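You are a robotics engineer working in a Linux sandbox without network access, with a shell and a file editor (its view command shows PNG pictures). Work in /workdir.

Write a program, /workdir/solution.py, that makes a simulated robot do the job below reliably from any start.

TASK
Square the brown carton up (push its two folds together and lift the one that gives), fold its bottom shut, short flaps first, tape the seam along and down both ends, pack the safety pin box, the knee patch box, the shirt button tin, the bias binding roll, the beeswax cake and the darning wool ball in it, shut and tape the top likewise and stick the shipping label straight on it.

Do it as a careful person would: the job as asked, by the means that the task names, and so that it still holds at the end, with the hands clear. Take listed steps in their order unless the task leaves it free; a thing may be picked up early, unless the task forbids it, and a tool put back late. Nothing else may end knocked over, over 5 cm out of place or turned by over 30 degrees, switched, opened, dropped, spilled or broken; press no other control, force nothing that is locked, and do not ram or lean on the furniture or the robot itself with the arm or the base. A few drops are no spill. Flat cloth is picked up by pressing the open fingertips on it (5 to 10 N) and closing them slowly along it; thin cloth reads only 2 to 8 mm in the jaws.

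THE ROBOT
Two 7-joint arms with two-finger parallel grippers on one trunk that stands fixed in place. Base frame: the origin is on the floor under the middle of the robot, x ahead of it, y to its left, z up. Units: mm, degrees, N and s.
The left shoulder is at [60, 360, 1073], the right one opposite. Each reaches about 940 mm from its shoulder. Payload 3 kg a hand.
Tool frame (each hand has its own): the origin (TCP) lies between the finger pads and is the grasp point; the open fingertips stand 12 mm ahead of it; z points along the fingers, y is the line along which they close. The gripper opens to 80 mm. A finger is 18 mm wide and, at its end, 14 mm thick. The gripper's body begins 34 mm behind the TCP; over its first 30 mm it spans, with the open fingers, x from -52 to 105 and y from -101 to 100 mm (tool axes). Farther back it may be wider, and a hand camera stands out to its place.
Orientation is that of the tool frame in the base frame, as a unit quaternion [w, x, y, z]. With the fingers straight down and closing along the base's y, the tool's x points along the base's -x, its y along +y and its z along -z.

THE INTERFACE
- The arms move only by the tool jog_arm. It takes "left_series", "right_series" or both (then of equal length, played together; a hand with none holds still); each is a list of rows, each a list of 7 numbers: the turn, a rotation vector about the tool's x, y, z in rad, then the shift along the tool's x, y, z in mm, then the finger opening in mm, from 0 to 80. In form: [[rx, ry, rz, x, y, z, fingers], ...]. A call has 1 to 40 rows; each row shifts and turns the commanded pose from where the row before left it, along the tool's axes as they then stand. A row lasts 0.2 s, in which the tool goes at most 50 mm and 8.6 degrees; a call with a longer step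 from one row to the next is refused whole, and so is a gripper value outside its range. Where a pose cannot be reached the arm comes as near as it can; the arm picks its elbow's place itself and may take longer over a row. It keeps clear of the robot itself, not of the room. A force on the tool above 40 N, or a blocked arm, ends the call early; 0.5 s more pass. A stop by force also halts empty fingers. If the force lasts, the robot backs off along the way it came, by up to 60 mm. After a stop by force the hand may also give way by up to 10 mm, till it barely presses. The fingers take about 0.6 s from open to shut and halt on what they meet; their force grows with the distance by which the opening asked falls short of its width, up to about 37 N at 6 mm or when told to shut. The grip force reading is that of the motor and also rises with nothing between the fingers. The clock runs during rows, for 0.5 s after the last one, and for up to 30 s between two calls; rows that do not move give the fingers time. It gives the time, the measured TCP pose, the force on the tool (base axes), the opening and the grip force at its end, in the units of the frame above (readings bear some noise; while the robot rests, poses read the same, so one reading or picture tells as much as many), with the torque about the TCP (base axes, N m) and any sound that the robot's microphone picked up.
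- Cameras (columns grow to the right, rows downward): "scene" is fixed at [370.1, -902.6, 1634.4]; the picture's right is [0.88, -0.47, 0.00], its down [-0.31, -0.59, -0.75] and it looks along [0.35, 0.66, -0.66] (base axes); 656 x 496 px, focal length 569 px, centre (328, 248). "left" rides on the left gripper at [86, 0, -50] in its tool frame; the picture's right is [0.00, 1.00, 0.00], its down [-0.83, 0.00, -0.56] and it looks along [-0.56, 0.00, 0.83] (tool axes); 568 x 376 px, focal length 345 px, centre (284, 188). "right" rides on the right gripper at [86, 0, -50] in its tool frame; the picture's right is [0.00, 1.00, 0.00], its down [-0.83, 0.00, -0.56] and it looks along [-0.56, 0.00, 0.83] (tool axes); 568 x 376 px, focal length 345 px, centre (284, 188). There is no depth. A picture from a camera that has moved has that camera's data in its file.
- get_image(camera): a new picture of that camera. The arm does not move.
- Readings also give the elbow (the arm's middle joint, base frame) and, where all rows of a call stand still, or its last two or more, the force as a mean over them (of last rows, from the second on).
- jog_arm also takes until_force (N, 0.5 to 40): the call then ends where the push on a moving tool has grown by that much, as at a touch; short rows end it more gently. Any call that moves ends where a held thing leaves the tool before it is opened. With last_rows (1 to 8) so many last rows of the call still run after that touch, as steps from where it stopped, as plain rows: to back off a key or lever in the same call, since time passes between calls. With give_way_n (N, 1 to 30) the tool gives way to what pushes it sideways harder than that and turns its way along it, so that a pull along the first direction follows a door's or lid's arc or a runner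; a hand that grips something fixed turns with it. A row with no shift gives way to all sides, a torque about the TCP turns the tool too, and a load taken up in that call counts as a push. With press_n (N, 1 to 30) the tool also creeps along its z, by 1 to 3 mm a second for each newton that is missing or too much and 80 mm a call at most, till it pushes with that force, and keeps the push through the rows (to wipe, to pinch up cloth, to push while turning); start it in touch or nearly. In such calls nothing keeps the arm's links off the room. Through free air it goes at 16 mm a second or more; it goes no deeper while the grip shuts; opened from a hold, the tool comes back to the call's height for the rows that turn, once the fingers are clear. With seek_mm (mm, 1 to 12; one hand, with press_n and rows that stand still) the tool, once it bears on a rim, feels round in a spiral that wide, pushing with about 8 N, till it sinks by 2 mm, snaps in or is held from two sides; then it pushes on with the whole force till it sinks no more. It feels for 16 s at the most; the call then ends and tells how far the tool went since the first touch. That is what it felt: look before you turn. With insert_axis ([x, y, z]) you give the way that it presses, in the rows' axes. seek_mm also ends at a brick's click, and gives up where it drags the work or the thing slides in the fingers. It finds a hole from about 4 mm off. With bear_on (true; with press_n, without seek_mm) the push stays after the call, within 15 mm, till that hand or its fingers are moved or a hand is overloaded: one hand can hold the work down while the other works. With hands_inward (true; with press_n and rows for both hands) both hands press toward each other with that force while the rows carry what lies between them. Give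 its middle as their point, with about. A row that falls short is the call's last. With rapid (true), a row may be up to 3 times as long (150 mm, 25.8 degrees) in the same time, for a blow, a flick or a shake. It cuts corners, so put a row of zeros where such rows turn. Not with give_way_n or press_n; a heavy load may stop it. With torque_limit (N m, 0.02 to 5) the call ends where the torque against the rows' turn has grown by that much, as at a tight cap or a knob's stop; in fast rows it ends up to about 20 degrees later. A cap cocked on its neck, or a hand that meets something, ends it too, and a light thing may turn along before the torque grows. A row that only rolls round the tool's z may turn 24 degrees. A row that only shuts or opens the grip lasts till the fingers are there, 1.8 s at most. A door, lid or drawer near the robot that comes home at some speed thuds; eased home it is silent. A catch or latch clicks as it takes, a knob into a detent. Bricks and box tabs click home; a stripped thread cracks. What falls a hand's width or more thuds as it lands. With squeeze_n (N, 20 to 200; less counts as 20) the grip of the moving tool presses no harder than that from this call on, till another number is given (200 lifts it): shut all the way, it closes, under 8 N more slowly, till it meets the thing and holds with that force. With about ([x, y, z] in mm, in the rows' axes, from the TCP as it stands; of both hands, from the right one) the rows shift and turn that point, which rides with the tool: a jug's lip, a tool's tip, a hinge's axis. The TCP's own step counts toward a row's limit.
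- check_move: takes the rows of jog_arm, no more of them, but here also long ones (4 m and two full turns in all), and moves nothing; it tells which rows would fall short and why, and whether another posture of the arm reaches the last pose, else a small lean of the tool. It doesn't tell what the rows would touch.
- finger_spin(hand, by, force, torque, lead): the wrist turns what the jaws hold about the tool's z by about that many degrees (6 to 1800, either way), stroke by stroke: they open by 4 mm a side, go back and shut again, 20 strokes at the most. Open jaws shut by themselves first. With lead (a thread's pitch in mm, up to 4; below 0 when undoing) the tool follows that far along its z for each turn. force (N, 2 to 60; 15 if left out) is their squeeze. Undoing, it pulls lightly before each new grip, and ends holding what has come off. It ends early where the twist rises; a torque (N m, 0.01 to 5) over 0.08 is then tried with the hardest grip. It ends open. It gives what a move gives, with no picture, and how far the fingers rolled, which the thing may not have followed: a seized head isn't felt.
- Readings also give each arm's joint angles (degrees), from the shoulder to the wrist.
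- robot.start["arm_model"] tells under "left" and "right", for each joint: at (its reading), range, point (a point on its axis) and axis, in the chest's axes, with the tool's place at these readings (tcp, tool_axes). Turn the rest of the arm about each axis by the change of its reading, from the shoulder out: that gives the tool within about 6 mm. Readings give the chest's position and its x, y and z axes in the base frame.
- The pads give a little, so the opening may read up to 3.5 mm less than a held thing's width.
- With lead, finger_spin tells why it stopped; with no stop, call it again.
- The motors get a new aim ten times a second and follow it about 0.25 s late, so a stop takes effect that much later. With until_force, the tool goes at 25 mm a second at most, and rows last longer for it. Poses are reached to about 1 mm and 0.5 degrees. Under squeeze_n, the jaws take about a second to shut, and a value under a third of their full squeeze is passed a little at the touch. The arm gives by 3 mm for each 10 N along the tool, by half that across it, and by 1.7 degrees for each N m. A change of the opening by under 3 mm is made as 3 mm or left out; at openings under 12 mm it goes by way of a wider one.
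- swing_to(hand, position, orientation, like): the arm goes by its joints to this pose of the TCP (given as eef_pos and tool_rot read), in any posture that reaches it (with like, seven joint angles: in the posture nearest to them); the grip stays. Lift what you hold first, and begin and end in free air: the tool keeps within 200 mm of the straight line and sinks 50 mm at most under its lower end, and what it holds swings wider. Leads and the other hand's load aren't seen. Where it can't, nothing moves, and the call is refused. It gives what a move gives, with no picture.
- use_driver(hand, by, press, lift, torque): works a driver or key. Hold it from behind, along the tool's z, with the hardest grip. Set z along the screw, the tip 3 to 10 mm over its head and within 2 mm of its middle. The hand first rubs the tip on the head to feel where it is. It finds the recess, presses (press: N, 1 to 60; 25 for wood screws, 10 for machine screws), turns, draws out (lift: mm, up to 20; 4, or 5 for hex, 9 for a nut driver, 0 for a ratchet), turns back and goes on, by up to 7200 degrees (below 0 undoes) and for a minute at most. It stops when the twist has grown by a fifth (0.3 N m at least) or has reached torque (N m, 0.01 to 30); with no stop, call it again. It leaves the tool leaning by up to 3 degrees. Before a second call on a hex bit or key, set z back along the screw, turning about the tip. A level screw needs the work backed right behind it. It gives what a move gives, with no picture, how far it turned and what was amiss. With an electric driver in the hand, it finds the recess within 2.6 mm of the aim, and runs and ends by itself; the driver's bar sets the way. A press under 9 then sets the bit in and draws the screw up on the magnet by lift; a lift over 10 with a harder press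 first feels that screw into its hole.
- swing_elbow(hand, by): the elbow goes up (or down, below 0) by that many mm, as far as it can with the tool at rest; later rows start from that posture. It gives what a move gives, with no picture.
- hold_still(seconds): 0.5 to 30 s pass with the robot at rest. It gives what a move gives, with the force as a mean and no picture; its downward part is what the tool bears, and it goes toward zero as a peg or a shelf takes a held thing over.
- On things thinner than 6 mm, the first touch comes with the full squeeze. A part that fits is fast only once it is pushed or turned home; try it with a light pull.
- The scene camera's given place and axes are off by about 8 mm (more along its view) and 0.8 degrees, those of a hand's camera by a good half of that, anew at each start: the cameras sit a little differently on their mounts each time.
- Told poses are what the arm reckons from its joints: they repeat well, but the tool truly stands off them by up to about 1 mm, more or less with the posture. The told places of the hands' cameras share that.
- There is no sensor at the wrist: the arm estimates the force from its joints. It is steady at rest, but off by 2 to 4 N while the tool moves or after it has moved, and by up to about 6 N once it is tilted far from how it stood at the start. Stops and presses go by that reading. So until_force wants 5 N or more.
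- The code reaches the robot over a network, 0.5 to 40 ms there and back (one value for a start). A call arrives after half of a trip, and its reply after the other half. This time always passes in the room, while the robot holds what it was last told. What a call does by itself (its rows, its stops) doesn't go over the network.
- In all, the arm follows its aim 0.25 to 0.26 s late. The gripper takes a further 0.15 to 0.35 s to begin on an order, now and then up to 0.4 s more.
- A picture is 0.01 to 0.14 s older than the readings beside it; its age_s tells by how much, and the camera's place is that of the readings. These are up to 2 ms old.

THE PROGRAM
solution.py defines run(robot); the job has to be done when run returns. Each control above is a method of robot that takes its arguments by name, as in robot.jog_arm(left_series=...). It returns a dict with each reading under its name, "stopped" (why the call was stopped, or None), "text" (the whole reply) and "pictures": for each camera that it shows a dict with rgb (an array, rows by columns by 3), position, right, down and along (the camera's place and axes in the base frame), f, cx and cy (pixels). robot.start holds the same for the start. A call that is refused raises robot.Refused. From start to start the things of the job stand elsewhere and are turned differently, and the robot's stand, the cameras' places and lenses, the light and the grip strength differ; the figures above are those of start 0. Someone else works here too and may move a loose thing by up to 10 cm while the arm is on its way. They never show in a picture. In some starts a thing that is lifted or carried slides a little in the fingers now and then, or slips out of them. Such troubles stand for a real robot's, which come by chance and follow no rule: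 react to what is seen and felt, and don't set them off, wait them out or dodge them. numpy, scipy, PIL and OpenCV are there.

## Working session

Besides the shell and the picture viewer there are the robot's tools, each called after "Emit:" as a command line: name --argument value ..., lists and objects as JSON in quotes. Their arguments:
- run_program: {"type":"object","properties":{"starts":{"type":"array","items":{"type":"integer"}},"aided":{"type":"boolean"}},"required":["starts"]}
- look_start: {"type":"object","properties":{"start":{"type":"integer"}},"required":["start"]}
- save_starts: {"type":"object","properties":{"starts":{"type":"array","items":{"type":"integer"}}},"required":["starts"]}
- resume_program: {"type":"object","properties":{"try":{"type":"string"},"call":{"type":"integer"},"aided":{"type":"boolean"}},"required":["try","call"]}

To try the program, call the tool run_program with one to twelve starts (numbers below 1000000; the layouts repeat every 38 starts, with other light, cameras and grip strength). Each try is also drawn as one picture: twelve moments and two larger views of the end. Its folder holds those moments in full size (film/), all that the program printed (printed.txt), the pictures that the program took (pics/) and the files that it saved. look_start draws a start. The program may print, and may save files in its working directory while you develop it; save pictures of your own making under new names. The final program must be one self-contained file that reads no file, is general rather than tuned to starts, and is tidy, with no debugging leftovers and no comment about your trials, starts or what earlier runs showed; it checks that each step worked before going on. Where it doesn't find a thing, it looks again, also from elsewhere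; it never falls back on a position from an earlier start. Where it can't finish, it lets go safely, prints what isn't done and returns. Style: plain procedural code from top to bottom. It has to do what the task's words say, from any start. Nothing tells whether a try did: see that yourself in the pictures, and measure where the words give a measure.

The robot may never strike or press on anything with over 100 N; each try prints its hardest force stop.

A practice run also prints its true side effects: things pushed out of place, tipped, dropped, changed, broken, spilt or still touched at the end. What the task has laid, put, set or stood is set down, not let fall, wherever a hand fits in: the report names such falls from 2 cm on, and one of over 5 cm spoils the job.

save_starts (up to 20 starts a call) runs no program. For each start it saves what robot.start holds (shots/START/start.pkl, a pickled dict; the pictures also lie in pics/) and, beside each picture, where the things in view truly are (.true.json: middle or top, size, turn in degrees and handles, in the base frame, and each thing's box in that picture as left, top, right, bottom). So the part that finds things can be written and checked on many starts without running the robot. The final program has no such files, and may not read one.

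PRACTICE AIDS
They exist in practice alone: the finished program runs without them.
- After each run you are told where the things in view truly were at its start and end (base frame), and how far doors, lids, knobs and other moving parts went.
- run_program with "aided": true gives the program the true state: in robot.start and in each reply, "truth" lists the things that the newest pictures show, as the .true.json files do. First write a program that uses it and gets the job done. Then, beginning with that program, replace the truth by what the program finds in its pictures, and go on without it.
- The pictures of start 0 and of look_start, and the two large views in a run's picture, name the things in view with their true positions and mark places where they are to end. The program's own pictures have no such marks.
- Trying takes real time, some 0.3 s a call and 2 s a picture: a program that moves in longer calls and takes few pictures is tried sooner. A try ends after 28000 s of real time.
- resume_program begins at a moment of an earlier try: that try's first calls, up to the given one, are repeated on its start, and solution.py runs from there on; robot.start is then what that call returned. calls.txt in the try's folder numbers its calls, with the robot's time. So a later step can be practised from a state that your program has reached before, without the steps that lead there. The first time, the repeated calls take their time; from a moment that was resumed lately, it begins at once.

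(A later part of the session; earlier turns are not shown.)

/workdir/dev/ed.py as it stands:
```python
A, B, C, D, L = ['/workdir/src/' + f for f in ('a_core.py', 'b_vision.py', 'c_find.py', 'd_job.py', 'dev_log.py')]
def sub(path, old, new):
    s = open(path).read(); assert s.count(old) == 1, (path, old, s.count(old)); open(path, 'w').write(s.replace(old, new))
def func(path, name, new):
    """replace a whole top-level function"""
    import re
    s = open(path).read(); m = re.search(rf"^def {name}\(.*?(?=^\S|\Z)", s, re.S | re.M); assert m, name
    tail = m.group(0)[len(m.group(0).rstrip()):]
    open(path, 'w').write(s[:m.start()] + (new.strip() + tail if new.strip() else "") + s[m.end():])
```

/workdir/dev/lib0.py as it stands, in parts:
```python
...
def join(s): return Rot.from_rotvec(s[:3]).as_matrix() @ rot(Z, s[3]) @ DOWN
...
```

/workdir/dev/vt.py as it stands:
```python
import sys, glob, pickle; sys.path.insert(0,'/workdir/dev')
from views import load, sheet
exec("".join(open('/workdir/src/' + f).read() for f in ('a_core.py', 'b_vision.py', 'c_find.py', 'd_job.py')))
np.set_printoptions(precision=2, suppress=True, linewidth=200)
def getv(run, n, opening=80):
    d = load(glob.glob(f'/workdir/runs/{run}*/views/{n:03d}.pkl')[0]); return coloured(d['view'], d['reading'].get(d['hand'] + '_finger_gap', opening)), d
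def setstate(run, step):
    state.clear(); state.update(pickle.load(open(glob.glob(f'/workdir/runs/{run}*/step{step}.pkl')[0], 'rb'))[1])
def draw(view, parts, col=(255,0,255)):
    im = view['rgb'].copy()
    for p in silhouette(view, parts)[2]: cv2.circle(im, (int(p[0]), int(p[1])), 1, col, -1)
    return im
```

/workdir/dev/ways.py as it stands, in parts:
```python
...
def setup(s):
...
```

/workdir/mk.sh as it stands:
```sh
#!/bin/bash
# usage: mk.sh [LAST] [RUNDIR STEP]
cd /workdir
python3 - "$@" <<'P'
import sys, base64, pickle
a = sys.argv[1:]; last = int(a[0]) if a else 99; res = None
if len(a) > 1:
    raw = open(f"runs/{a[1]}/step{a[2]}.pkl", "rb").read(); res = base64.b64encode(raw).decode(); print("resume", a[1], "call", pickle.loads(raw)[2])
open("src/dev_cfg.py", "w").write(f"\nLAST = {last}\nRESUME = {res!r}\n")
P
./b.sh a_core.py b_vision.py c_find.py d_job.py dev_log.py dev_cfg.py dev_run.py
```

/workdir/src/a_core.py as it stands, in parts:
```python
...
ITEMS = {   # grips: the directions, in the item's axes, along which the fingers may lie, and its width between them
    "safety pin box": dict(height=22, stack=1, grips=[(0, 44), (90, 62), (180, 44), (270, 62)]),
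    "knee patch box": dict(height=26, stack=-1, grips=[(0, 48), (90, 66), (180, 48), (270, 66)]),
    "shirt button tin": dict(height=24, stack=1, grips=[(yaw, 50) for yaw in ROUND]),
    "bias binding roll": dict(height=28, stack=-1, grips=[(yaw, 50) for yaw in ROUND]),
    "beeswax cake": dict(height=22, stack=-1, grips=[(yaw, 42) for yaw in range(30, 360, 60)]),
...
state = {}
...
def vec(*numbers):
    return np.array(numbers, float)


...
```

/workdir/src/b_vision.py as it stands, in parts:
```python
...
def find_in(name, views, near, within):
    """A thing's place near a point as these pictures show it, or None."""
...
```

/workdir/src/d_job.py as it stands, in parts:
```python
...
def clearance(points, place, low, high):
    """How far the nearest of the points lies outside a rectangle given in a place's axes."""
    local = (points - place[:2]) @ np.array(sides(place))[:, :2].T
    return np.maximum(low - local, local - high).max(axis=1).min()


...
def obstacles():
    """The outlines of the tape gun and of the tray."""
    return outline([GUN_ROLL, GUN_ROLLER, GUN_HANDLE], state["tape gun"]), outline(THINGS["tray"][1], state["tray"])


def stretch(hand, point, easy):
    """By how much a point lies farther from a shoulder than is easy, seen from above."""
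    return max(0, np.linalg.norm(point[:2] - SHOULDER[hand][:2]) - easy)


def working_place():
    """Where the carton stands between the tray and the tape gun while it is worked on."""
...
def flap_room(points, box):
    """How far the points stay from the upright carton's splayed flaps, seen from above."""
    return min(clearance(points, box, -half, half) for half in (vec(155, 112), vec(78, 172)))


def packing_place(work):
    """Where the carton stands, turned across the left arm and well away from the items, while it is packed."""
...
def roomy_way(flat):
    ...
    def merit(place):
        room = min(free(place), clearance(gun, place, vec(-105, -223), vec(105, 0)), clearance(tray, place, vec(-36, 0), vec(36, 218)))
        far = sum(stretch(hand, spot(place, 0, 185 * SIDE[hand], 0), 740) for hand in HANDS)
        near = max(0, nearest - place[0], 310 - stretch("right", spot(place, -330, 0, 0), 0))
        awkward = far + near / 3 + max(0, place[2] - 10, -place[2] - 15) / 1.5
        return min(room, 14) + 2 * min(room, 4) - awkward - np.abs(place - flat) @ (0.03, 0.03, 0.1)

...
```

```bash
cd /workdir; python3 - <<'E'
import sys; sys.path.insert(0,'dev')
from ed import *
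sub(D, "310 - stretch", "295 - stretch")
E
cat > dev/packs.py <<'E'
import sys; sys.path.insert(0,'/workdir/dev')
from ways import *
def info(p):
    gun, tray = obstacles(); items = np.array([state[name][:2] for name in ITEMS])
    return f"{str(p):17s} gun{clearance(gun, p, vec(-147, -115), vec(147, 115)):4.0f} tray{clearance(tray, p, vec(-105, -115), vec(105, 115)):4.0f} items{flap_room(items, p):4.0f} far{stretch('left', p, 725):3.0f}"
def new_place(work):
    gun, tray = obstacles()
    items = np.array([state[name][:2] for name in ITEMS])
    def merit(place):
        room = min(clearance(things, place, -half, half) for things, half in ((gun, vec(147, 115)), (tray, vec(100, 115))))
        return 10 * min(room, 8) + min(flap_room(items, place), 115) + place[1] / 10 - 3 * stretch("left", place, 725) - abs(place[0] - 600) / 4
    return max((vec(x, y, 55) for x in np.arange(max(state["edge"] + 50, 540), 700, 10) for y in work[1] - np.arange(-20, 200, 5)), key=merit)
def job(s):
    T, flat = setup(s); w = working_place()
    return f"{s:2d} e{state['edge']} w{str(w):17s} {info(packing_place(w))} | {info(new_place(w))}"
if __name__ == '__main__':
    from multiprocessing import Pool
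    print("\n".join(Pool(2).map(job, eval(sys.argv[1]))))
E
OMP_NUM_THREADS=1 python3 dev/packs.py "range(38)"
```

```text
 0 e536 w[618. -50.   1.]  [ 600. -125.   55.] gun  99 tray  65 items  93 far  1 | [ 586. -140.   55.] gun  88 tray  85 items 113 far  1
 1 e484 w[600. -40.   2.]  [ 600. -105.   55.] gun  85 tray  89 items 118 far  0 | [ 600. -105.   55.] gun  85 tray  89 items 118 far  0
 2 e388 w[600. -10.   5.]  [600. -80.  55.]  gun  32 tray  89 items 115 far  0 | [600. -80.  55.]  gun  32 tray  89 items 115 far  0
 3 e584 w[666. -10.   5.]  [634. -10.  55.]  gun 100 tray 119 items 148 far  0 | [634.  10.  55.]  gun 114 tray 103 items 132 far  0
 4 e476 w[600. -20.   4.]  [600. -75.  55.]  gun  99 tray  86 items 116 far  0 | [600. -75.  55.]  gun  99 tray  86 items 116 far  0
 5 e484 w[600. -70.  -0.]  [ 600. -125.   55.] gun 128 tray  88 items 103 far  1 | [ 590. -135.   55.] gun 121 tray 102 items 117 far  0
 6 e532 w[614. -10.   5.]  [600. -35.  55.]  gun  89 tray  94 items 118 far  0 | [602. -35.  55.]  gun  90 tray  93 items 117 far  0
 7 e532 w[614. -10.   5.]  [600. -10.  55.]  gun 130 tray  98 items 127 far  0 | [602.   0.  55.]  gun 138 tray  89 items 118 far  0
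 8 e536 w[618. -10.   5.]  [600. -10.  55.]  gun 115 tray 198 items 207 far  0 | [596.  10.  55.]  gun 130 tray 184 items 193 far  0
 9 e380 w[600. -10.   5.]  [600. -70.  55.]  gun 101 tray  75 items 118 far  0 | [600. -70.  55.]  gun 101 tray  75 items 118 far  0
10 e436 w[600.   1.   6.]  [600. -64.  55.]  gun  11 tray  97 items 116 far  0 | [600. -64.  55.]  gun  11 tray  97 items 116 far  0
11 e532 w[614.  42.   9.]  [600.  22.  55.]  gun  85 tray  86 items 115 far  0 | [602.  17.  55.]  gun  82 tray  89 items 118 far  0
12 e432 w[600.   0.   6.]  [600. -25.  55.]  gun  37 tray 104 items 117 far  0 | [600. -25.  55.]  gun  37 tray 104 items 117 far  0
13 e432 w[600. -10.   5.]  [600. -50.  55.]  gun  33 tray  92 items 116 far  0 | [600. -50.  55.]  gun  33 tray  92 items 116 far  0
14 e376 w[600.  -1.   6.]  [600. -96.  55.]  gun -17 tray  96 items 117 far  0 | [620. -71.  55.]  gun   9 tray  77 items 115 far  0
15 e428 w[600.  -0.   6.]  [600. -70.  55.]  gun   4 tray 101 items 117 far  0 | [610. -55.  55.]  gun  11 tray  89 items 116 far  0
16 e585 w[667. -10.   5.]  [635. -80.  55.]  gun  73 tray 103 items 116 far  0 | [635. -80.  55.]  gun  73 tray 103 items 116 far  0
17 e532 w[614. -10.   5.]  [600. -65.  55.]  gun  81 tray  86 items 116 far  0 | [602. -65.  55.]  gun  80 tray  85 items 115 far  0
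18 e484 w[600. -10.   5.]  [600. -30.  55.]  gun  88 tray 101 items 118 far  0 | [600. -30.  55.]  gun  88 tray 101 items 118 far  0
19 e585 w[667. -40.   2.]  [635. -80.  55.]  gun  71 tray  50 items  79 far  0 | [635. -80.  55.]  gun  71 tray  50 items  79 far  0
20 e585 w[667. -60.   0.]  [635. -80.  55.]  gun  73 tray  32 items  61 far  0 | [635. -80.  55.]  gun  73 tray  32 items  61 far  0
21 e585 w[667. -40.   2.]  [635. -80.  55.]  gun 126 tray  59 items  78 far  0 | [635. -80.  55.]  gun 126 tray  59 items  78 far  0
22 e585 w[667. -90.  -2.]  [ 635. -100.   55.] gun  91 tray  13 items  34 far 11 | [635. -90.  55.]  gun 100 tray   5 items  26 far  5
23 e585 w[667.  24.   8.]  [635. -61.  55.]  gun  -7 tray  96 items 118 far  0 | [675. -21.  55.]  gun  21 tray  75 items 111 far  0
24 e585 w[667. -10.   5.]  [635. -10.  55.]  gun 134 tray 110 items 116 far  0 | [635. -10.  55.]  gun 134 tray 110 items 116 far  0
25 e585 w[667. -20.   4.]  [635. -80.  55.]  gun  73 tray  46 items  81 far  0 | [635. -80.  55.]  gun  73 tray  46 items  81 far  0
26 e585 w[667. -10.   5.]  [635. -45.  55.]  gun 131 tray  88 items 117 far  0 | [635. -45.  55.]  gun 131 tray  88 items 117 far  0
27 e532 w[614. -30.   3.]  [600. -65.  55.]  gun 126 tray  92 items 116 far  0 | [602. -65.  55.]  gun 126 tray  91 items 115 far  0
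28 e585 w[667. -15.   4.]  [635. -80.  55.]  gun 127 tray  96 items 118 far  0 | [635. -80.  55.]  gun 127 tray  96 items 118 far  0
29 e585 w[667.  48.  10.]  [635.   3.  55.]  gun  67 tray  88 items 118 far  0 | [635.   3.  55.]  gun  67 tray  88 items 118 far  0
30 e585 w[667. -10.   5.]  [635. -80.  55.]  gun  69 tray  63 items  75 far  0 | [635. -80.  55.]  gun  69 tray  63 items  75 far  0
31 e585 w[667. -95.  -3.]  [ 635. -125.   55.] gun  76 tray  12 items  40 far 27 | [ 635. -115.   55.] gun  83 tray   3 items  32 far 21
32 e585 w[667.   9.   6.]  [635.   9.  55.]  gun  53 tray  99 items 121 far  0 | [635.  19.  55.]  gun  61 tray  91 items 116 far  0
33 e585 w[667. -10.   5.]  [635. -15.  55.]  gun  68 tray 104 items 118 far  0 | [635. -15.  55.]  gun  68 tray 104 items 118 far  0
34 e584 w[666. -95.  -3.]  [ 634. -135.   55.] gun 112 tray  14 items  42 far 33 | [ 634. -125.   55.] gun 119 tray   6 items  34 far 26
35 e585 w[667.   6.   6.]  [635. -69.  55.]  gun  -4 tray  83 items 116 far  0 | [635. -49.  55.]  gun  11 tray  71 items  99 far  0
36 e585 w[667.   9.   6.]  [635. -51.  55.]  gun  31 tray  82 items 117 far  0 | [635. -51.  55.]  gun  31 tray  82 items 117 far  0
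37 e584 w[666. -10.   5.]  [634. -10.  55.]  gun 166 tray  94 items 123 far  0 | [634.   0.  55.]  gun 173 tray  86 items 115 far  0
```

```bash
cd /workdir; python3 - <<'E'
import sys; sys.path.insert(0,'dev')
from ed import *
func(D, 'packing_place', '''
def packing_place(work):
    """Where the carton stands, turned across the left arm and well away from the items, while it is packed."""
    gun, tray = obstacles()
    items = np.array([state[name][:2] for name in ITEMS])

    def merit(place):
        room = min(clearance(things, place, -half, half) for things, half in ((gun, vec(145, 115)), (tray, vec(105, 115))))
        return 10 * min(room, 12) + min(flap_room(items, place), 115) + place[1] / 10 - place[0] / 4 - 3 * stretch("left", place, 725)

    return max((vec(x, y, 55) for x in max(state["edge"] + 50, 600) + np.arange(0, 70, 10) for y in work[1] - np.arange(0, 200, 5)),
               key=merit)
''')
E
OMP_NUM_THREADS=1 python3 dev/packs.py "[0,10,14,15,22,23,31,34,35]" | cut -d'|' -f1; cat > /tmp/t.py <<'E'
import sys; sys.path.insert(0,'/workdir/dev')
from vt import *
for name, ns in (('092_start72', (36, 38)), ('092_start72', (56, 58)), ('092_start75', (36, 38))):
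    setstate(name, 1); views = [getv(name, n)[0] for n in ns]
    print(name, find_in('flat carton', views, state['box'], 250))
setstate('092_start46', 4); print(find_in('tape gun', [getv('092_start46', 99)[0]], state['tape gun'], 125))
E
python3 /tmp/t.py; ./mk.sh
```

```text
 0 e536 w[618. -50.   1.]  [ 600. -125.   55.] gun  99 tray  65 items  93 far  1 
10 e436 w[600.   1.   6.]  [600. -59.  55.]  gun  14 tray  94 items 112 far  0 
14 e376 w[600.  -1.   6.]  [620. -66.  55.]  gun  13 tray  73 items 111 far  0 
15 e428 w[600.  -0.   6.]  [610. -55.  55.]  gun  11 tray  89 items 116 far  0 
22 e585 w[667. -90.  -2.]  [ 635. -100.   55.] gun  91 tray  13 items  34 far 11 
23 e585 w[667.  24.   8.]  [675. -21.  55.]  gun  21 tray  75 items 111 far  0 
31 e585 w[667. -95.  -3.]  [ 635. -125.   55.] gun  76 tray  12 items  40 far 27 
34 e584 w[666. -95.  -3.]  [ 634. -135.   55.] gun 112 tray  14 items  42 far 33 
35 e585 w[667.   6.   6.]  [635. -49.  55.]  gun  11 tray  71 items  99 far  0 
092_start72 [ 685.05 -195.84   12.5 ]
092_start72 [ 686.02 -198.34   15.82]
092_start75 [ 707.59 -119.43    0.26]
[ 728.84 -337.28    6.37]
built
```

Emit:
run_program --starts '[57,59,61,63,64,66,67,68,70,73,74,110]'

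```text
start 57: the program ran to its end; ended at 881 s after 414 calls; force stops 0; side effects: none; picture: runs/093_start57/film.png
truly, at the start (base frame, mm): brown carton middle [625.0, -80.0, 882.0], turned -104.0 degrees; safety pin box middle [697.0, 162.0, 896.0], turned 23.0 degrees; brown carton inside top [587.0, -70.0, 958.0], turned -104.0 degrees; knee patch box middle [784.0, 192.0, 898.0], turned 15.0 degrees; shirt button tin middle [871.0, 222.0, 897.0], turned 23.0 degrees; bias binding roll middle [667.0, 249.0, 899.0], turned 15.0 degrees; beeswax cake middle [754.0, 279.0, 896.0], turned 23.0 degrees; darning wool ball middle [841.0, 309.0, 901.0], turned 15.0 degrees; shipping label middle [541.0, -574.0, 955.0], turned -93.0 degrees; brown carton back bottom flap middle [508.0, -205.0, 891.0], turned to 0.0 degrees (shut 90.0, open 0.0); brown carton back wall middle [590.0, -225.0, 891.0], turned to 178.0 degrees (shut 90.0, open 0.0); brown carton back top flap middle [671.0, -245.0, 891.0], turned to 0.0 degrees (shut 90.0, open 0.0); brown carton front bottom flap middle [544.0, -60.0, 882.0], turned to 0.0 degrees (shut 90.0, open 0.0); brown carton left bottom flap middle [556.0, -27.0, 888.0], turned to 0.0 degrees (shut 90.0, open 0.0); brown carton left wall middle [633.0, -45.0, 888.0], turned to 2.0 degrees (shut 90.0, open 0.0); teal tape gun middle [660.0, -420.0, 909.0], turned 0.0 degrees
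truly, at the end (base frame, mm): brown carton middle [672.0, -46.0, 927.0], turned -87.0 degrees; shipping label middle [592.0, -47.0, 975.0], turned 3.0 degrees; label feeder middle [567.0, -575.0, 917.0], turned -93.0 degrees; repair ticket middle [570.0, 510.0, 881.0], turned -90.0 degrees; gummed tape dispenser lever middle [705.0, 672.0, 1066.0], turned to -0.0 degrees (shut 0.0, open 65.0); rubber stamp middle [670.0, 510.0, 919.0], turned -90.0 degrees; teal tape gun middle [661.0, -418.0, 909.0], turned -1.0 degrees; brown carton right top flap middle [599.0, -124.0, 969.0], turned to 90.0 degrees (shut 90.0, open 0.0); brown carton right wall middle [601.0, -163.0, 927.0], turned to 90.0 degrees (shut 90.0, open 0.0)
truly, parts that move: brown carton back bottom flap turns from 90 (shut) to 0 (open) degrees: 0 at the start, -11.9 to 90.3 on the way, 90 at the end; brown carton back wall turns from 90 (shut) to 0 (open) degrees: 178 at the start, 89.6 to 178 on the way, 90 at the end; brown carton back top flap turns from 90 (shut) to 0 (open) degrees: 0 at the start, -110.1 to 90.3 on the way, 90.3 at the end; brown carton front bottom flap turns from 90 (shut) to 0 (open) degrees: 0 at the start, -6.9 to 90.3 on the way, 90 at the end; brown carton left bottom flap turns from 90 (shut) to 0 (open) degrees: 0 at the start, 0 to 90 on the way, 89.7 at the end; brown carton left wall turns from 90 (shut) to 0 (open) degrees: 2 at the start, 2 to 90.4 on the way, 90 at the end; gummed tape dispenser lever turns from 0 (shut) to 65 (open) degrees: -0 at the start, -0 to -0 on the way, -0 at the end; brown carton right wall turns from 90 (shut) to 0 (open) degrees: 2 at the start, 2 to 90.4 on the way, 90 at the end
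Once more: a thing slipped out of the fingers.
ALL DONE

start 59: the program ran to its end; ended at 468 s after 228 calls; force stops 0; side effects: none; picture: runs/093_start59/film.png
truly, at the start (base frame, mm): brown carton middle [685.0, -110.0, 882.0], turned -90.0 degrees; safety pin box middle [875.0, 211.0, 896.0], turned 166.0 degrees; brown carton inside top [645.0, -110.0, 958.0], turned -90.0 degrees; knee patch box middle [787.0, 239.0, 898.0], turned 158.0 degrees; shirt button tin middle [699.0, 267.0, 897.0], turned 166.0 degrees; bias binding roll middle [847.0, 123.0, 899.0], turned 158.0 degrees; beeswax cake middle [759.0, 151.0, 896.0], turned 166.0 degrees; darning wool ball middle [671.0, 179.0, 901.0], turned 158.0 degrees; shipping label middle [634.0, -610.0, 955.0], turned -90.0 degrees; brown carton back bottom flap middle [601.0, -260.0, 891.0], turned to 0.0 degrees (shut 90.0, open 0.0); brown carton right bottom flap middle [605.0, -295.0, 884.0], turned to -0.0 degrees (shut 90.0, open 0.0); brown carton front bottom flap middle [601.0, -110.0, 882.0], turned to 0.0 degrees (shut 90.0, open 0.0); brown carton left bottom flap middle [605.0, -75.0, 888.0], turned to 0.0 degrees (shut 90.0, open 0.0); brown carton back wall middle [685.0, -260.0, 891.0], turned to 178.0 degrees (shut 90.0, open 0.0); brown carton left wall middle [685.0, -75.0, 888.0], turned to 2.0 degrees (shut 90.0, open 0.0); brown carton back top flap middle [769.0, -260.0, 891.0], turned to 0.0 degrees (shut 90.0, open 0.0)
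truly, at the end (base frame, mm): brown carton middle [643.0, -39.0, 927.0], turned -35.0 degrees; safety pin box middle [859.0, 178.0, 896.0], turned 166.0 degrees; brown carton inside top [599.0, -102.0, 888.0], turned -35.0 degrees; knee patch box middle [787.0, 239.0, 898.0], turned 159.0 degrees; shirt button tin middle [699.0, 267.0, 897.0], turned 167.0 degrees; bias binding roll middle [847.0, 123.0, 899.0], turned 159.0 degrees; beeswax cake middle [759.0, 151.0, 896.0], turned 167.0 degrees; darning wool ball middle [672.0, 179.0, 901.0], turned 159.0 degrees; shipping label middle [634.0, -610.0, 955.0], turned -90.0 degrees; order tray middle [773.0, 195.0, 887.0], turned 163.0 degrees; brown carton front top flap middle [664.0, -9.0, 984.0], turned to -73.8 degrees (shut 90.0, open 0.0); rubber stamp middle [720.0, 460.0, 919.0], turned -90.0 degrees; ink pad middle [900.0, 460.0, 888.0], turned -90.0 degrees; brown carton back top flap middle [533.0, -195.0, 982.0], turned to -76.1 degrees (shut 90.0, open 0.0); paste pot middle [1110.0, 150.0, 894.0], turned -90.0 degrees; paste dauber middle [1100.0, 70.0, 909.0], turned 90.0 degrees
truly, parts that move: brown carton back bottom flap turns from 90 (shut) to 0 (open) degrees: 0 at the start, -12.1 to 90.1 on the way, 90 at the end; brown carton right bottom flap turns from 90 (shut) to 0 (open) degrees: -0 at the start, -0 to 89.9 on the way, 89.7 at the end; brown carton front bottom flap turns from 90 (shut) to 0 (open) degrees: 0 at the start, -7 to 90.2 on the way, 90 at the end; brown carton left bottom flap turns from 90 (shut) to 0 (open) degrees: 0 at the start, 0 to 89.9 on the way, 89.7 at the end; brown carton back wall turns from 90 (shut) to 0 (open) degrees: 178 at the start, 89.6 to 178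 on the way, 90.2 at the end; brown carton left wall turns from 90 (shut) to 0 (open) degrees: 2 at the start, 2 to 90.4 on the way, 89.8 at the end; brown carton back top flap turns from 90 (shut) to 0 (open) degrees: 0 at the start, -109.6 to 0.9 on the way, -76.1 at the end; gummed tape dispenser lever turns from 0 (shut) to 65 (open) degrees: -0 at the start, -0 to -0 on the way, -0 at the end
TROUBLE in packing the fingers did not get the safety pin box

start 61: the program ran to its end; ended at 831 s after 389 calls; force stops 0; side effects: none; picture: runs/093_start61/film.png
truly, at the start (base frame, mm): brown carton middle [605.0, 81.0, 882.0], turned -79.0 degrees; safety pin box middle [783.0, 406.0, 896.0], turned -166.0 degrees; brown carton inside top [566.0, 73.0, 958.0], turned -79.0 degrees; knee patch box middle [692.0, 391.0, 898.0], turned -174.0 degrees; shirt button tin middle [601.0, 376.0, 897.0], turned -166.0 degrees; bias binding roll middle [798.0, 316.0, 899.0], turned -174.0 degrees; beeswax cake middle [707.0, 300.0, 896.0], turned -166.0 degrees; darning wool ball middle [617.0, 285.0, 901.0], turned -174.0 degrees; shipping label middle [488.0, -450.0, 955.0], turned -84.0 degrees; brown carton back bottom flap middle [552.0, -82.0, 891.0], turned to 0.0 degrees (shut 90.0, open 0.0); brown carton back wall middle [634.0, -66.0, 891.0], turned to 178.0 degrees (shut 90.0, open 0.0); brown carton left bottom flap middle [520.0, 100.0, 888.0], turned to 0.0 degrees (shut 90.0, open 0.0); teal tape gun middle [629.0, -293.0, 909.0], turned -3.0 degrees; brown carton back top flap middle [716.0, -50.0, 891.0], turned to 0.0 degrees (shut 90.0, open 0.0); brown carton left wall middle [598.0, 115.0, 888.0], turned to 2.0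 degrees (shut 90.0, open 0.0); brown carton front bottom flap middle [523.0, 65.0, 882.0], turned to 0.0 degrees (shut 90.0, open 0.0)
truly, at the end (base frame, mm): brown carton middle [674.0, 38.0, 927.0], turned -81.0 degrees; shipping label middle [601.0, 24.0, 975.0], turned 10.0 degrees; label feeder middle [514.0, -448.0, 917.0], turned -84.0 degrees; button packet middle [510.0, -620.0, 883.0], turned -90.0 degrees; teal tape gun middle [634.0, -299.0, 909.0], turned -2.0 degrees
truly, parts that move: brown carton back bottom flap turns from 90 (shut) to 0 (open) degrees: 0 at the start, -11.8 to 90.3 on the way, 90 at the end; brown carton back wall turns from 90 (shut) to 0 (open) degrees: 178 at the start, 89.6 to 178 on the way, 90 at the end; brown carton left bottom flap turns from 90 (shut) to 0 (open) degrees: 0 at the start, 0 to 90 on the way, 89.7 at the end; brown carton back top flap turns from 90 (shut) to 0 (open) degrees: 0 at the start, -110.6 to 90.3 on the way, 90.3 at the end; brown carton left wall turns from 90 (shut) to 0 (open) degrees: 2 at the start, 2 to 90.4 on the way, 90 at the end; brown carton front bottom flap turns from 90 (shut) to 0 (open) degrees: 0 at the start, -6.7 to 90.3 on the way, 90 at the end; brown carton right top flap turns from 90 (shut) to 0 (open) degrees: -0 at the start, -47.5 to 90 on the way, 90 at the end; brown carton right wall turns from 90 (shut) to 0 (open) degrees: 2 at the start, 2 to 90.4 on the way, 90 at the end
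ALL DONE

start 63: the program ran to its end; ended at 843 s after 394 calls; force stops 0; side effects: kit box back top is still touched; kit box front top is still touched; picture: runs/093_start63/film.png
truly, at the start (base frame, mm): brown carton middle [648.0, -60.0, 882.0], turned -36.0 degrees; safety pin box middle [776.0, 262.0, 896.0], turned 178.0 degrees; brown carton inside top [625.0, -92.0, 958.0], turned -36.0 degrees; knee patch box middle [685.0, 271.0, 898.0], turned 170.0 degrees; shirt button tin middle [593.0, 281.0, 897.0], turned 178.0 degrees; bias binding roll middle [767.0, 170.0, 899.0], turned 170.0 degrees; beeswax cake middle [675.0, 180.0, 896.0], turned 178.0 degrees; darning wool ball middle [584.0, 190.0, 901.0], turned 170.0 degrees; shipping label middle [541.0, -579.0, 955.0], turned -92.0 degrees; brown carton front bottom flap middle [599.0, -128.0, 882.0], turned to 0.0 degrees (shut 90.0, open 0.0); brown carton left bottom flap middle [573.0, -105.0, 888.0], turned to 0.0 degrees (shut 90.0, open 0.0); brown carton back bottom flap middle [721.0, -216.0, 891.0], turned to 0.0 degrees (shut 90.0, open 0.0); order tray middle [680.0, 226.0, 887.0], turned 174.0 degrees; rubber stamp middle [670.0, 510.0, 919.0], turned -90.0 degrees; teal tape gun middle [668.0, -434.0, 909.0], turned -1.0 degrees; brown carton left wall middle [619.0, -40.0, 888.0], turned to 2.0 degrees (shut 90.0, open 0.0)
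truly, at the end (base frame, mm): brown carton middle [674.0, -11.0, 927.0], turned -85.0 degrees; shipping label middle [541.0, -579.0, 955.0], turned -92.0 degrees; brown carton left top flap middle [590.0, 56.0, 969.0], turned to 90.0 degrees (shut 90.0, open 0.0); brown carton left wall middle [587.0, 94.0, 927.0], turned to 90.0 degrees (shut 90.0, open 0.0); brown carton front top flap middle [636.0, -14.0, 973.0], turned to 90.3 degrees (shut 90.0, open 0.0); brown carton back top flap middle [559.0, -21.0, 973.0], turned to 90.3 degrees (shut 90.0, open 0.0); brown carton left bottom flap middle [590.0, 56.0, 885.0], turned to 89.7 degrees (shut 90.0, open 0.0); brown carton back wall middle [521.0, -25.0, 927.0], turned to 90.0 degrees (shut 90.0, open 0.0); brown carton right top flap middle [604.0, -91.0, 969.0], turned to 90.0 degrees (shut 90.0, open 0.0); brown carton right wall middle [607.0, -129.0, 927.0], turned to 90.0 degrees (shut 90.0, open 0.0); order tray middle [684.0, 233.0, 887.0], turned 173.0 degrees; teal tape gun middle [663.0, -294.0, 929.0], turned 70.0 degrees; packing table top center drawer middle [691.0, -150.0, 677.0], slid to 0.0 (shut 0.0, open 288.0)
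truly, parts that move: brown carton front bottom flap turns from 90 (shut) to 0 (open) degrees: 0 at the start, -7.3 to 90.3 on the way, 90 at the end; brown carton left bottom flap turns from 90 (shut) to 0 (open) degrees: 0 at the start, 0 to 90 on the way, 89.7 at the end; brown carton back bottom flap turns from 90 (shut) to 0 (open) degrees: 0 at the start, -11.9 to 90.3 on the way, 90 at the end; brown carton left wall turns from 90 (shut) to 0 (open) degrees: 2 at the start, 2 to 90.4 on the way, 90 at the end; brown carton back wall turns from 90 (shut) to 0 (open) degrees: 178 at the start, 89.6 to 178 on the way, 90 at the end; brown carton left top flap turns from 90 (shut) to 0 (open) degrees: 0 at the start, -47.2 to 90 on the way, 90 at the end; gummed tape dispenser lever turns from 0 (shut) to 65 (open) degrees: -0 at the start, -0 to -0 on the way, -0 at the end; brown carton back top flap turns from 90 (shut) to 0 (open) degrees: 0 at the start, -109.9 to 90.3 on the way, 90.3 at the end
The tape gun slipped out of the fingers.
TROUBLE in taping the top the tape gun was not found where it fell

start 64: the program ran to its end; ended at 233 s after 116 calls; force stops 0; side effects: kit box back bottom is still touched; kit box front bottom is still touched; kit gun is still touched; picture: runs/093_start64/film.png
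truly, at the start (base frame, mm): brown carton middle [703.0, -57.0, 882.0], turned -80.0 degrees; safety pin box middle [926.0, 324.0, 896.0], turned -164.0 degrees; brown carton inside top [664.0, -64.0, 958.0], turned -80.0 degrees; knee patch box middle [836.0, 305.0, 898.0], turned -172.0 degrees; shirt button tin middle [746.0, 287.0, 897.0], turned -164.0 degrees; bias binding roll middle [945.0, 233.0, 899.0], turned -172.0 degrees; beeswax cake middle [854.0, 215.0, 896.0], turned -164.0 degrees; darning wool ball middle [764.0, 197.0, 901.0], turned -172.0 degrees; shipping label middle [699.0, -570.0, 955.0], turned -109.0 degrees; brown carton back bottom flap middle [645.0, -219.0, 891.0], turned to 0.0 degrees (shut 90.0, open 0.0); teal tape gun middle [710.0, -419.0, 909.0], turned 0.0 degrees; brown carton back wall middle [728.0, -205.0, 891.0], turned to 178.0 degrees (shut 90.0, open 0.0); brown carton back top flap middle [811.0, -191.0, 891.0], turned to 0.0 degrees (shut 90.0, open 0.0); brown carton front bottom flap middle [620.0, -71.0, 882.0], turned to 0.0 degrees (shut 90.0, open 0.0); brown carton left bottom flap middle [619.0, -36.0, 888.0], turned to 0.0 degrees (shut 90.0, open 0.0); repair ticket middle [620.0, 510.0, 881.0], turned -90.0 degrees
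truly, at the end (base frame, mm): brown carton middle [525.0, -34.0, 1002.0], turned -79.0 degrees; safety pin box middle [926.0, 324.0, 896.0], turned -164.0 degrees; brown carton inside top [600.0, -18.0, 1042.0], turned -79.0 degrees; knee patch box middle [836.0, 305.0, 898.0], turned -172.0 degrees; shirt button tin middle [746.0, 287.0, 897.0], turned -164.0 degrees; bias binding roll middle [945.0, 233.0, 899.0], turned -172.0 degrees; beeswax cake middle [854.0, 215.0, 896.0], turned -164.0 degrees; darning wool ball middle [764.0, 197.0, 901.0], turned -172.0 degrees; shipping label middle [699.0, -570.0, 955.0], turned -109.0 degrees; brown carton left bottom flap middle [585.0, 54.0, 1043.0], turned to 90.0 degrees (shut 90.0, open 0.0); brown carton left wall middle [578.0, 91.0, 1001.0], turned to 90.1 degrees (shut 90.0, open 0.0); teal tape gun middle [631.0, -141.0, 1215.0], turned -48.0 degrees; brown carton back bottom flap middle [638.0, -10.0, 1048.0], turned to 90.3 degrees (shut 90.0, open 0.0); brown carton front bottom flap middle [562.0, -26.0, 1048.0], turned to 90.3 degrees (shut 90.0, open 0.0); brown carton back wall middle [675.0, -3.0, 1003.0], turned to 89.9 degrees (shut 90.0, open 0.0); brown carton left top flap middle [579.0, 91.0, 921.0], turned to -1.3 degrees (shut 90.0, open 0.0)
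truly, parts that move: brown carton back bottom flap turns from 90 (shut) to 0 (open) degrees: 0 at the start, -11.1 to 90.3 on the way, 90.3 at the end; brown carton back wall turns from 90 (shut) to 0 (open) degrees: 178 at the start, 89.6 to 178 on the way, 89.9 at the end; brown carton back top flap turns from 90 (shut) to 0 (open) degrees: 0 at the start, 0 to 0 on the way, 0 at the end; brown carton front bottom flap turns from 90 (shut) to 0 (open) degrees: 0 at the start, -6.8 to 90.3 on the way, 90.3 at the end; brown carton left bottom flap turns from 90 (shut) to 0 (open) degrees: 0 at the start, 0 to 90 on the way, 90 at the end; brown carton right bottom flap turns from 90 (shut) to 0 (open) degrees: -0 at the start, -0 to 90 on the way, 90 at the end; brown carton right wall turns from 90 (shut) to 0 (open) degrees: 2 at the start, 2 to 90.4 on the way, 90.4 at the end; brown carton left wall turns from 90 (shut) to 0 (open) degrees: 2 at the start, 2 to 90.4 on the way, 90.1 at the end
TROUBLE in taping the bottom the tape did not take on the right wall

start 66: the program ran to its end; ended at 32 s after 17 calls; force stops 0; side effects: none; picture: runs/093_start66/film.png
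truly, at the start (base frame, mm): brown carton middle [708.0, -119.0, 882.0], turned -69.0 degrees; safety pin box middle [737.0, 182.0, 896.0], turned -7.0 degrees; brown carton inside top [671.0, -133.0, 958.0], turned -69.0 degrees; knee patch box middle [827.0, 164.0, 898.0], turned -15.0 degrees; shirt button tin middle [917.0, 146.0, 897.0], turned -7.0 degrees; bias binding roll middle [755.0, 273.0, 899.0], turned -15.0 degrees; beeswax cake middle [845.0, 254.0, 896.0], turned -7.0 degrees; darning wool ball middle [935.0, 236.0, 901.0], turned -15.0 degrees; shipping label middle [625.0, -626.0, 955.0], turned -78.0 degrees; brown carton back bottom flap middle [684.0, -289.0, 891.0], turned to 0.0 degrees (shut 90.0, open 0.0); brown carton front bottom flap middle [630.0, -149.0, 882.0], turned to 0.0 degrees (shut 90.0, open 0.0); brown carton left bottom flap middle [621.0, -115.0, 888.0], turned to 0.0 degrees (shut 90.0, open 0.0); brown carton right bottom flap middle [700.0, -320.0, 884.0], turned to -0.0 degrees (shut 90.0, open 0.0); repair ticket middle [620.0, 460.0, 881.0], turned -90.0 degrees; brown carton back wall middle [762.0, -259.0, 891.0], turned to 178.0 degrees (shut 90.0, open 0.0); brown carton left wall middle [695.0, -86.0, 888.0], turned to 2.0 degrees (shut 90.0, open 0.0)
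truly, at the end (base frame, mm): brown carton middle [708.0, -119.0, 882.0], turned -69.0 degrees; safety pin box middle [737.0, 182.0, 896.0], turned -7.0 degrees; brown carton inside top [671.0, -133.0, 958.0], turned -69.0 degrees; knee patch box middle [827.0, 164.0, 898.0], turned -15.0 degrees; shirt button tin middle [917.0, 146.0, 897.0], turned -7.0 degrees; bias binding roll middle [755.0, 273.0, 899.0], turned -15.0 degrees; beeswax cake middle [845.0, 254.0, 896.0], turned -7.0 degrees; darning wool ball middle [935.0, 236.0, 901.0], turned -15.0 degrees; shipping label middle [625.0, -626.0, 955.0], turned -78.0 degrees; repair ticket middle [620.0, 460.0, 881.0], turned -90.0 degrees; gummed tape dispenser lever middle [755.0, 622.0, 1066.0], turned to -0.0 degrees (shut 0.0, open 65.0); label feeder middle [650.0, -621.0, 917.0], turned -78.0 degrees; rubber stamp middle [720.0, 460.0, 919.0], turned -90.0 degrees
truly, parts that move: brown carton back bottom flap turns from 90 (shut) to 0 (open) degrees: 0 at the start, 0 to 0 on the way, 0 at the end; brown carton front bottom flap turns from 90 (shut) to 0 (open) degrees: 0 at the start, 0 to 0 on the way, 0 at the end; brown carton left bottom flap turns from 90 (shut) to 0 (open) degrees: 0 at the start, 0 to 0 on the way, 0 at the end; brown carton right bottom flap turns from 90 (shut) to 0 (open) degrees: -0 at the start, -0 to -0 on the way, -0 at the end; brown carton back wall turns from 90 (shut) to 0 (open) degrees: 178 at the start, 178 to 178 on the way, 178 at the end; brown carton left wall turns from 90 (shut) to 0 (open) degrees: 2 at the start, 2 to 2 on the way, 2 at the end; gummed tape dispenser lever turns from 0 (shut) to 65 (open) degrees: -0 at the start, -0 to -0 on the way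, -0 at the end; brown carton left top flap turns from 90 (shut) to 0 (open) degrees: 0 at the start, 0 to 0 on the way, 0 at the end
TROUBLE in finding the things no posture reaches a pose

start 67: the program ran to its end; ended at 222 s after 114 calls; force stops 0; side effects: kit box back bottom is still touched; kit box front bottom is still touched; kit gun is still touched; picture: runs/093_start67/film.png
truly, at the start (base frame, mm): brown carton middle [645.0, 77.0, 882.0], turned -78.0 degrees; safety pin box middle [845.0, 424.0, 896.0], turned -168.0 degrees; brown carton inside top [606.0, 68.0, 958.0], turned -78.0 degrees; knee patch box middle [754.0, 412.0, 898.0], turned -176.0 degrees; shirt button tin middle [663.0, 399.0, 897.0], turned -168.0 degrees; bias binding roll middle [857.0, 333.0, 899.0], turned -176.0 degrees; beeswax cake middle [766.0, 320.0, 896.0], turned -168.0 degrees; darning wool ball middle [675.0, 308.0, 901.0], turned -176.0 degrees; shipping label middle [600.0, -431.0, 955.0], turned -111.0 degrees; brown carton back bottom flap middle [594.0, -88.0, 891.0], turned to 0.0 degrees (shut 90.0, open 0.0); brown carton back wall middle [676.0, -70.0, 891.0], turned to 178.0 degrees (shut 90.0, open 0.0); teal tape gun middle [715.0, -270.0, 909.0], turned -1.0 degrees; brown carton back top flap middle [758.0, -52.0, 891.0], turned to 0.0 degrees (shut 90.0, open 0.0); brown carton front bottom flap middle [563.0, 59.0, 882.0], turned to 0.0 degrees (shut 90.0, open 0.0); brown carton left bottom flap middle [559.0, 94.0, 888.0], turned to 0.0 degrees (shut 90.0, open 0.0); label feeder middle [624.0, -440.0, 917.0], turned -111.0 degrees
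truly, at the end (base frame, mm): brown carton middle [538.0, 18.0, 1002.0], turned -74.0 degrees; safety pin box middle [845.0, 424.0, 896.0], turned -168.0 degrees; brown carton inside top [612.0, 39.0, 1041.0], turned -74.0 degrees; knee patch box middle [754.0, 412.0, 898.0], turned -176.0 degrees; shirt button tin middle [663.0, 399.0, 897.0], turned -168.0 degrees; bias binding roll middle [857.0, 333.0, 899.0], turned -176.0 degrees; beeswax cake middle [766.0, 320.0, 896.0], turned -168.0 degrees; darning wool ball middle [675.0, 308.0, 901.0], turned -176.0 degrees; brown carton left bottom flap middle [592.0, 110.0, 1043.0], turned to 90.0 degrees (shut 90.0, open 0.0); brown carton left wall middle [581.0, 147.0, 1001.0], turned to 90.0 degrees (shut 90.0, open 0.0); teal tape gun middle [652.0, -80.0, 1215.0], turned -47.0 degrees; brown carton back bottom flap middle [649.0, 50.0, 1047.0], turned to 90.3 degrees (shut 90.0, open 0.0); brown carton front bottom flap middle [575.0, 29.0, 1047.0], turned to 90.3 degrees (shut 90.0, open 0.0); brown carton back wall middle [686.0, 61.0, 1002.0], turned to 90.0 degrees (shut 90.0, open 0.0); brown carton left top flap middle [581.0, 148.0, 921.0], turned to -1.3 degrees (shut 90.0, open 0.0); brown carton back top flap middle [685.0, 61.0, 918.0], turned to 0.6 degrees (shut 90.0, open 0.0)
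truly, parts that move: brown carton back bottom flap turns from 90 (shut) to 0 (open) degrees: 0 at the start, -12.2 to 90.3 on the way, 90.3 at the end; brown carton back wall turns from 90 (shut) to 0 (open) degrees: 178 at the start, 89.7 to 178 on the way, 90 at the end; brown carton back top flap turns from 90 (shut) to 0 (open) degrees: 0 at the start, 0 to 0.6 on the way, 0.6 at the end; brown carton front bottom flap turns from 90 (shut) to 0 (open) degrees: 0 at the start, -6.8 to 90.3 on the way, 90.3 at the end; brown carton left bottom flap turns from 90 (shut) to 0 (open) degrees: 0 at the start, 0 to 90 on the way, 90 at the end; brown carton right top flap turns from 90 (shut) to 0 (open) degrees: -0 at the start, -0 to 1.2 on the way, 1.2 at the end; brown carton right wall turns from 90 (shut) to 0 (open) degrees: 2 at the start, 2 to 90.3 on the way, 90.2 at the end; brown carton right bottom flap turns from 90 (shut) to 0 (open) degrees: -0 at the start, -0 to 90 on the way, 90 at the end
TROUBLE in taping the bottom the tape did not take on the right wall

start 68: the program ran to its end; ended at 877 s after 403 calls; force stops 0; side effects: none; picture: runs/093_start68/film.png
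truly, at the start (base frame, mm): brown carton middle [589.0, -96.0, 882.0], turned -88.0 degrees; safety pin box middle [526.0, 208.0, 896.0], turned 7.0 degrees; brown carton inside top [549.0, -98.0, 958.0], turned -88.0 degrees; knee patch box middle [618.0, 213.0, 898.0], turned -1.0 degrees; shirt button tin middle [710.0, 218.0, 897.0], turned 7.0 degrees; bias binding roll middle [521.0, 300.0, 899.0], turned -1.0 degrees; beeswax cake middle [613.0, 304.0, 896.0], turned 7.0 degrees; darning wool ball middle [705.0, 309.0, 901.0], turned -1.0 degrees; shipping label middle [485.0, -593.0, 955.0], turned -92.0 degrees; brown carton back bottom flap middle [512.0, -250.0, 891.0], turned to 0.0 degrees (shut 90.0, open 0.0); brown carton back wall middle [595.0, -246.0, 891.0], turned to 178.0 degrees (shut 90.0, open 0.0); brown carton front bottom flap middle [505.0, -100.0, 882.0], turned to 0.0 degrees (shut 90.0, open 0.0); brown carton right bottom flap middle [517.0, -285.0, 884.0], turned to -0.0 degrees (shut 90.0, open 0.0); brown carton left bottom flap middle [508.0, -65.0, 888.0], turned to 0.0 degrees (shut 90.0, open 0.0); brown carton right wall middle [597.0, -281.0, 884.0], turned to 2.0 degrees (shut 90.0, open 0.0); brown carton left wall middle [587.0, -61.0, 888.0], turned to 2.0 degrees (shut 90.0, open 0.0)
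truly, at the end (base frame, mm): brown carton middle [671.0, -2.0, 927.0], turned -83.0 degrees; shipping label middle [598.0, -9.0, 975.0], turned 7.0 degrees; label feeder middle [511.0, -594.0, 917.0], turned -92.0 degrees; repair ticket middle [520.0, 510.0, 881.0], turned -90.0 degrees; gummed tape dispenser lever middle [655.0, 672.0, 1066.0], turned to -0.0 degrees (shut 0.0, open 65.0); rubber stamp middle [620.0, 510.0, 919.0], turned -90.0 degrees; teal tape gun middle [625.0, -421.0, 909.0], turned -5.0 degrees; order tray middle [615.0, 257.0, 887.0], turned 2.0 degrees
truly, parts that move: brown carton back bottom flap turns from 90 (shut) to 0 (open) degrees: 0 at the start, -12.5 to 90.1 on the way, 90 at the end; brown carton back wall turns from 90 (shut) to 0 (open) degrees: 178 at the start, 89.6 to 178 on the way, 90 at the end; brown carton front bottom flap turns from 90 (shut) to 0 (open) degrees: 0 at the start, -6.8 to 90.1 on the way, 90 at the end; brown carton right bottom flap turns from 90 (shut) to 0 (open) degrees: -0 at the start, -0 to 89.8 on the way, 89.7 at the end; brown carton left bottom flap turns from 90 (shut) to 0 (open) degrees: 0 at the start, 0 to 89.8 on the way, 89.7 at the end; brown carton right wall turns from 90 (shut) to 0 (open) degrees: 2 at the start, 2 to 90.4 on the way, 90 at the end; brown carton left wall turns from 90 (shut) to 0 (open) degrees: 2 at the start, 2 to 90.4 on the way, 90 at the end; brown carton back top flap turns from 90 (shut) to 0 (open) degrees: 0 at the start, -109.8 to 90.3 on the way, 90.3 at the end
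The tape gun slipped out of the fingers.
ALL DONE

start 70: the program ran to its end; ended at 491 s after 253 calls; force stops 0; side effects: none; picture: runs/093_start70/film.png
truly, at the start (base frame, mm): brown carton middle [585.0, 40.0, 882.0], turned -90.0 degrees; safety pin box middle [500.0, 373.0, 896.0], turned -11.0 degrees; brown carton inside top [545.0, 40.0, 958.0], turned -90.0 degrees; knee patch box middle [589.0, 349.0, 898.0], turned -19.0 degrees; shirt button tin middle [678.0, 326.0, 897.0], turned -11.0 degrees; bias binding roll middle [524.0, 462.0, 899.0], turned -19.0 degrees; beeswax cake middle [613.0, 439.0, 896.0], turned -11.0 degrees; darning wool ball middle [702.0, 415.0, 901.0], turned -19.0 degrees; shipping label middle [534.0, -460.0, 955.0], turned -90.0 degrees; order tray middle [601.0, 394.0, 887.0], turned -15.0 degrees; rubber stamp middle [620.0, 610.0, 919.0], turned -90.0 degrees; repair ticket middle [520.0, 610.0, 881.0], turned -90.0 degrees; brown carton back bottom flap middle [501.0, -110.0, 891.0], turned to 0.0 degrees (shut 90.0, open 0.0); brown carton front bottom flap middle [501.0, 40.0, 882.0], turned to 0.0 degrees (shut 90.0, open 0.0); brown carton back wall middle [585.0, -110.0, 891.0], turned to 178.0 degrees (shut 90.0, open 0.0); brown carton left bottom flap middle [505.0, 75.0, 888.0], turned to 0.0 degrees (shut 90.0, open 0.0)
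truly, at the end (base frame, mm): brown carton middle [644.0, 65.0, 927.0], turned -35.0 degrees; safety pin box middle [621.0, 31.0, 895.0], turned -125.0 degrees; knee patch box middle [589.0, 349.0, 898.0], turned -19.0 degrees; shirt button tin middle [678.0, 326.0, 897.0], turned -11.0 degrees; bias binding roll middle [524.0, 462.0, 899.0], turned -19.0 degrees; beeswax cake middle [613.0, 439.0, 896.0], turned -11.0 degrees; darning wool ball middle [702.0, 415.0, 901.0], turned -19.0 degrees; shipping label middle [534.0, -460.0, 955.0], turned -90.0 degrees; order tray middle [601.0, 394.0, 887.0], turned -15.0 degrees; brown carton front top flap middle [665.0, 95.0, 983.0], turned to -74.2 degrees (shut 90.0, open 0.0); rubber stamp middle [620.0, 610.0, 919.0], turned -90.0 degrees; label feeder middle [560.0, -460.0, 917.0], turned -90.0 degrees; brown carton left bottom flap middle [540.0, 44.0, 885.0], turned to 89.8 degrees (shut 90.0, open 0.0); brown carton front bottom flap middle [622.0, 34.0, 882.0], turned to 90.1 degrees (shut 90.0, open 0.0); teal tape gun middle [614.0, -319.0, 909.0], turned -1.0 degrees; ink pad middle [800.0, 610.0, 888.0], turned -90.0 degrees
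truly, parts that move: brown carton back bottom flap turns from 90 (shut) to 0 (open) degrees: 0 at the start, -11.7 to 90.2 on the way, 90.1 at the end; brown carton front bottom flap turns from 90 (shut) to 0 (open) degrees: 0 at the start, -7.3 to 90.3 on the way, 90.1 at the end; brown carton back wall turns from 90 (shut) to 0 (open) degrees: 178 at the start, 90 to 178 on the way, 91 at the end; brown carton left bottom flap turns from 90 (shut) to 0 (open) degrees: 0 at the start, 0 to 90 on the way, 89.8 at the end; brown carton right bottom flap turns from 90 (shut) to 0 (open) degrees: -0 at the start, -0 to 90 on the way, 89.8 at the end; brown carton left wall turns from 90 (shut) to 0 (open) degrees: 2 at the start, 2 to 90 on the way, 89 at the end; brown carton right wall turns from 90 (shut) to 0 (open) degrees: 2 at the start, 2 to 90 on the way, 89 at the end; brown carton back top flap turns from 90 (shut) to 0 (open) degrees: 0 at the start, -108.9 to 1.1 on the way, -75 at the end
TROUBLE in packing the fingers did not get the knee patch box

start 73: the program ran to its end; ended at 850 s after 403 calls; force stops 0; side effects: none; picture: runs/093_start73/film.png
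truly, at the start (base frame, mm): brown carton middle [650.0, 2.0, 882.0], turned -89.0 degrees; safety pin box middle [642.0, 257.0, 896.0], turned 95.0 degrees; brown carton inside top [611.0, 1.0, 958.0], turned -89.0 degrees; knee patch box middle [641.0, 349.0, 898.0], turned 87.0 degrees; shirt button tin middle [640.0, 441.0, 897.0], turned 95.0 degrees; bias binding roll middle [550.0, 256.0, 899.0], turned 87.0 degrees; beeswax cake middle [549.0, 348.0, 896.0], turned 95.0 degrees; darning wool ball middle [548.0, 440.0, 901.0], turned 87.0 degrees; brown carton back bottom flap middle [570.0, -150.0, 891.0], turned to 0.0 degrees (shut 90.0, open 0.0); brown carton back wall middle [654.0, -148.0, 891.0], turned to 178.0 degrees (shut 90.0, open 0.0); order tray middle [595.0, 348.0, 887.0], turned 91.0 degrees; brown carton front bottom flap middle [566.0, 0.0, 882.0], turned to 0.0 degrees (shut 90.0, open 0.0); brown carton left bottom flap middle [570.0, 35.0, 888.0], turned to 0.0 degrees (shut 90.0, open 0.0); brown carton left wall middle [649.0, 37.0, 888.0], turned to 2.0 degrees (shut 90.0, open 0.0); brown carton back top flap middle [738.0, -146.0, 891.0], turned to 0.0 degrees (shut 90.0, open 0.0); brown carton front top flap middle [734.0, 4.0, 882.0], turned to 0.0 degrees (shut 90.0, open 0.0)
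truly, at the end (base frame, mm): brown carton middle [673.0, 4.0, 927.0], turned -83.0 degrees; shipping label middle [598.0, -1.0, 975.0], turned 6.0 degrees; label feeder middle [568.0, -462.0, 917.0], turned -87.0 degrees; order tray middle [595.0, 348.0, 887.0], turned 91.0 degrees; teal tape gun middle [666.0, -321.0, 909.0], turned 0.0 degrees; button packet middle [560.0, -670.0, 883.0], turned -90.0 degrees
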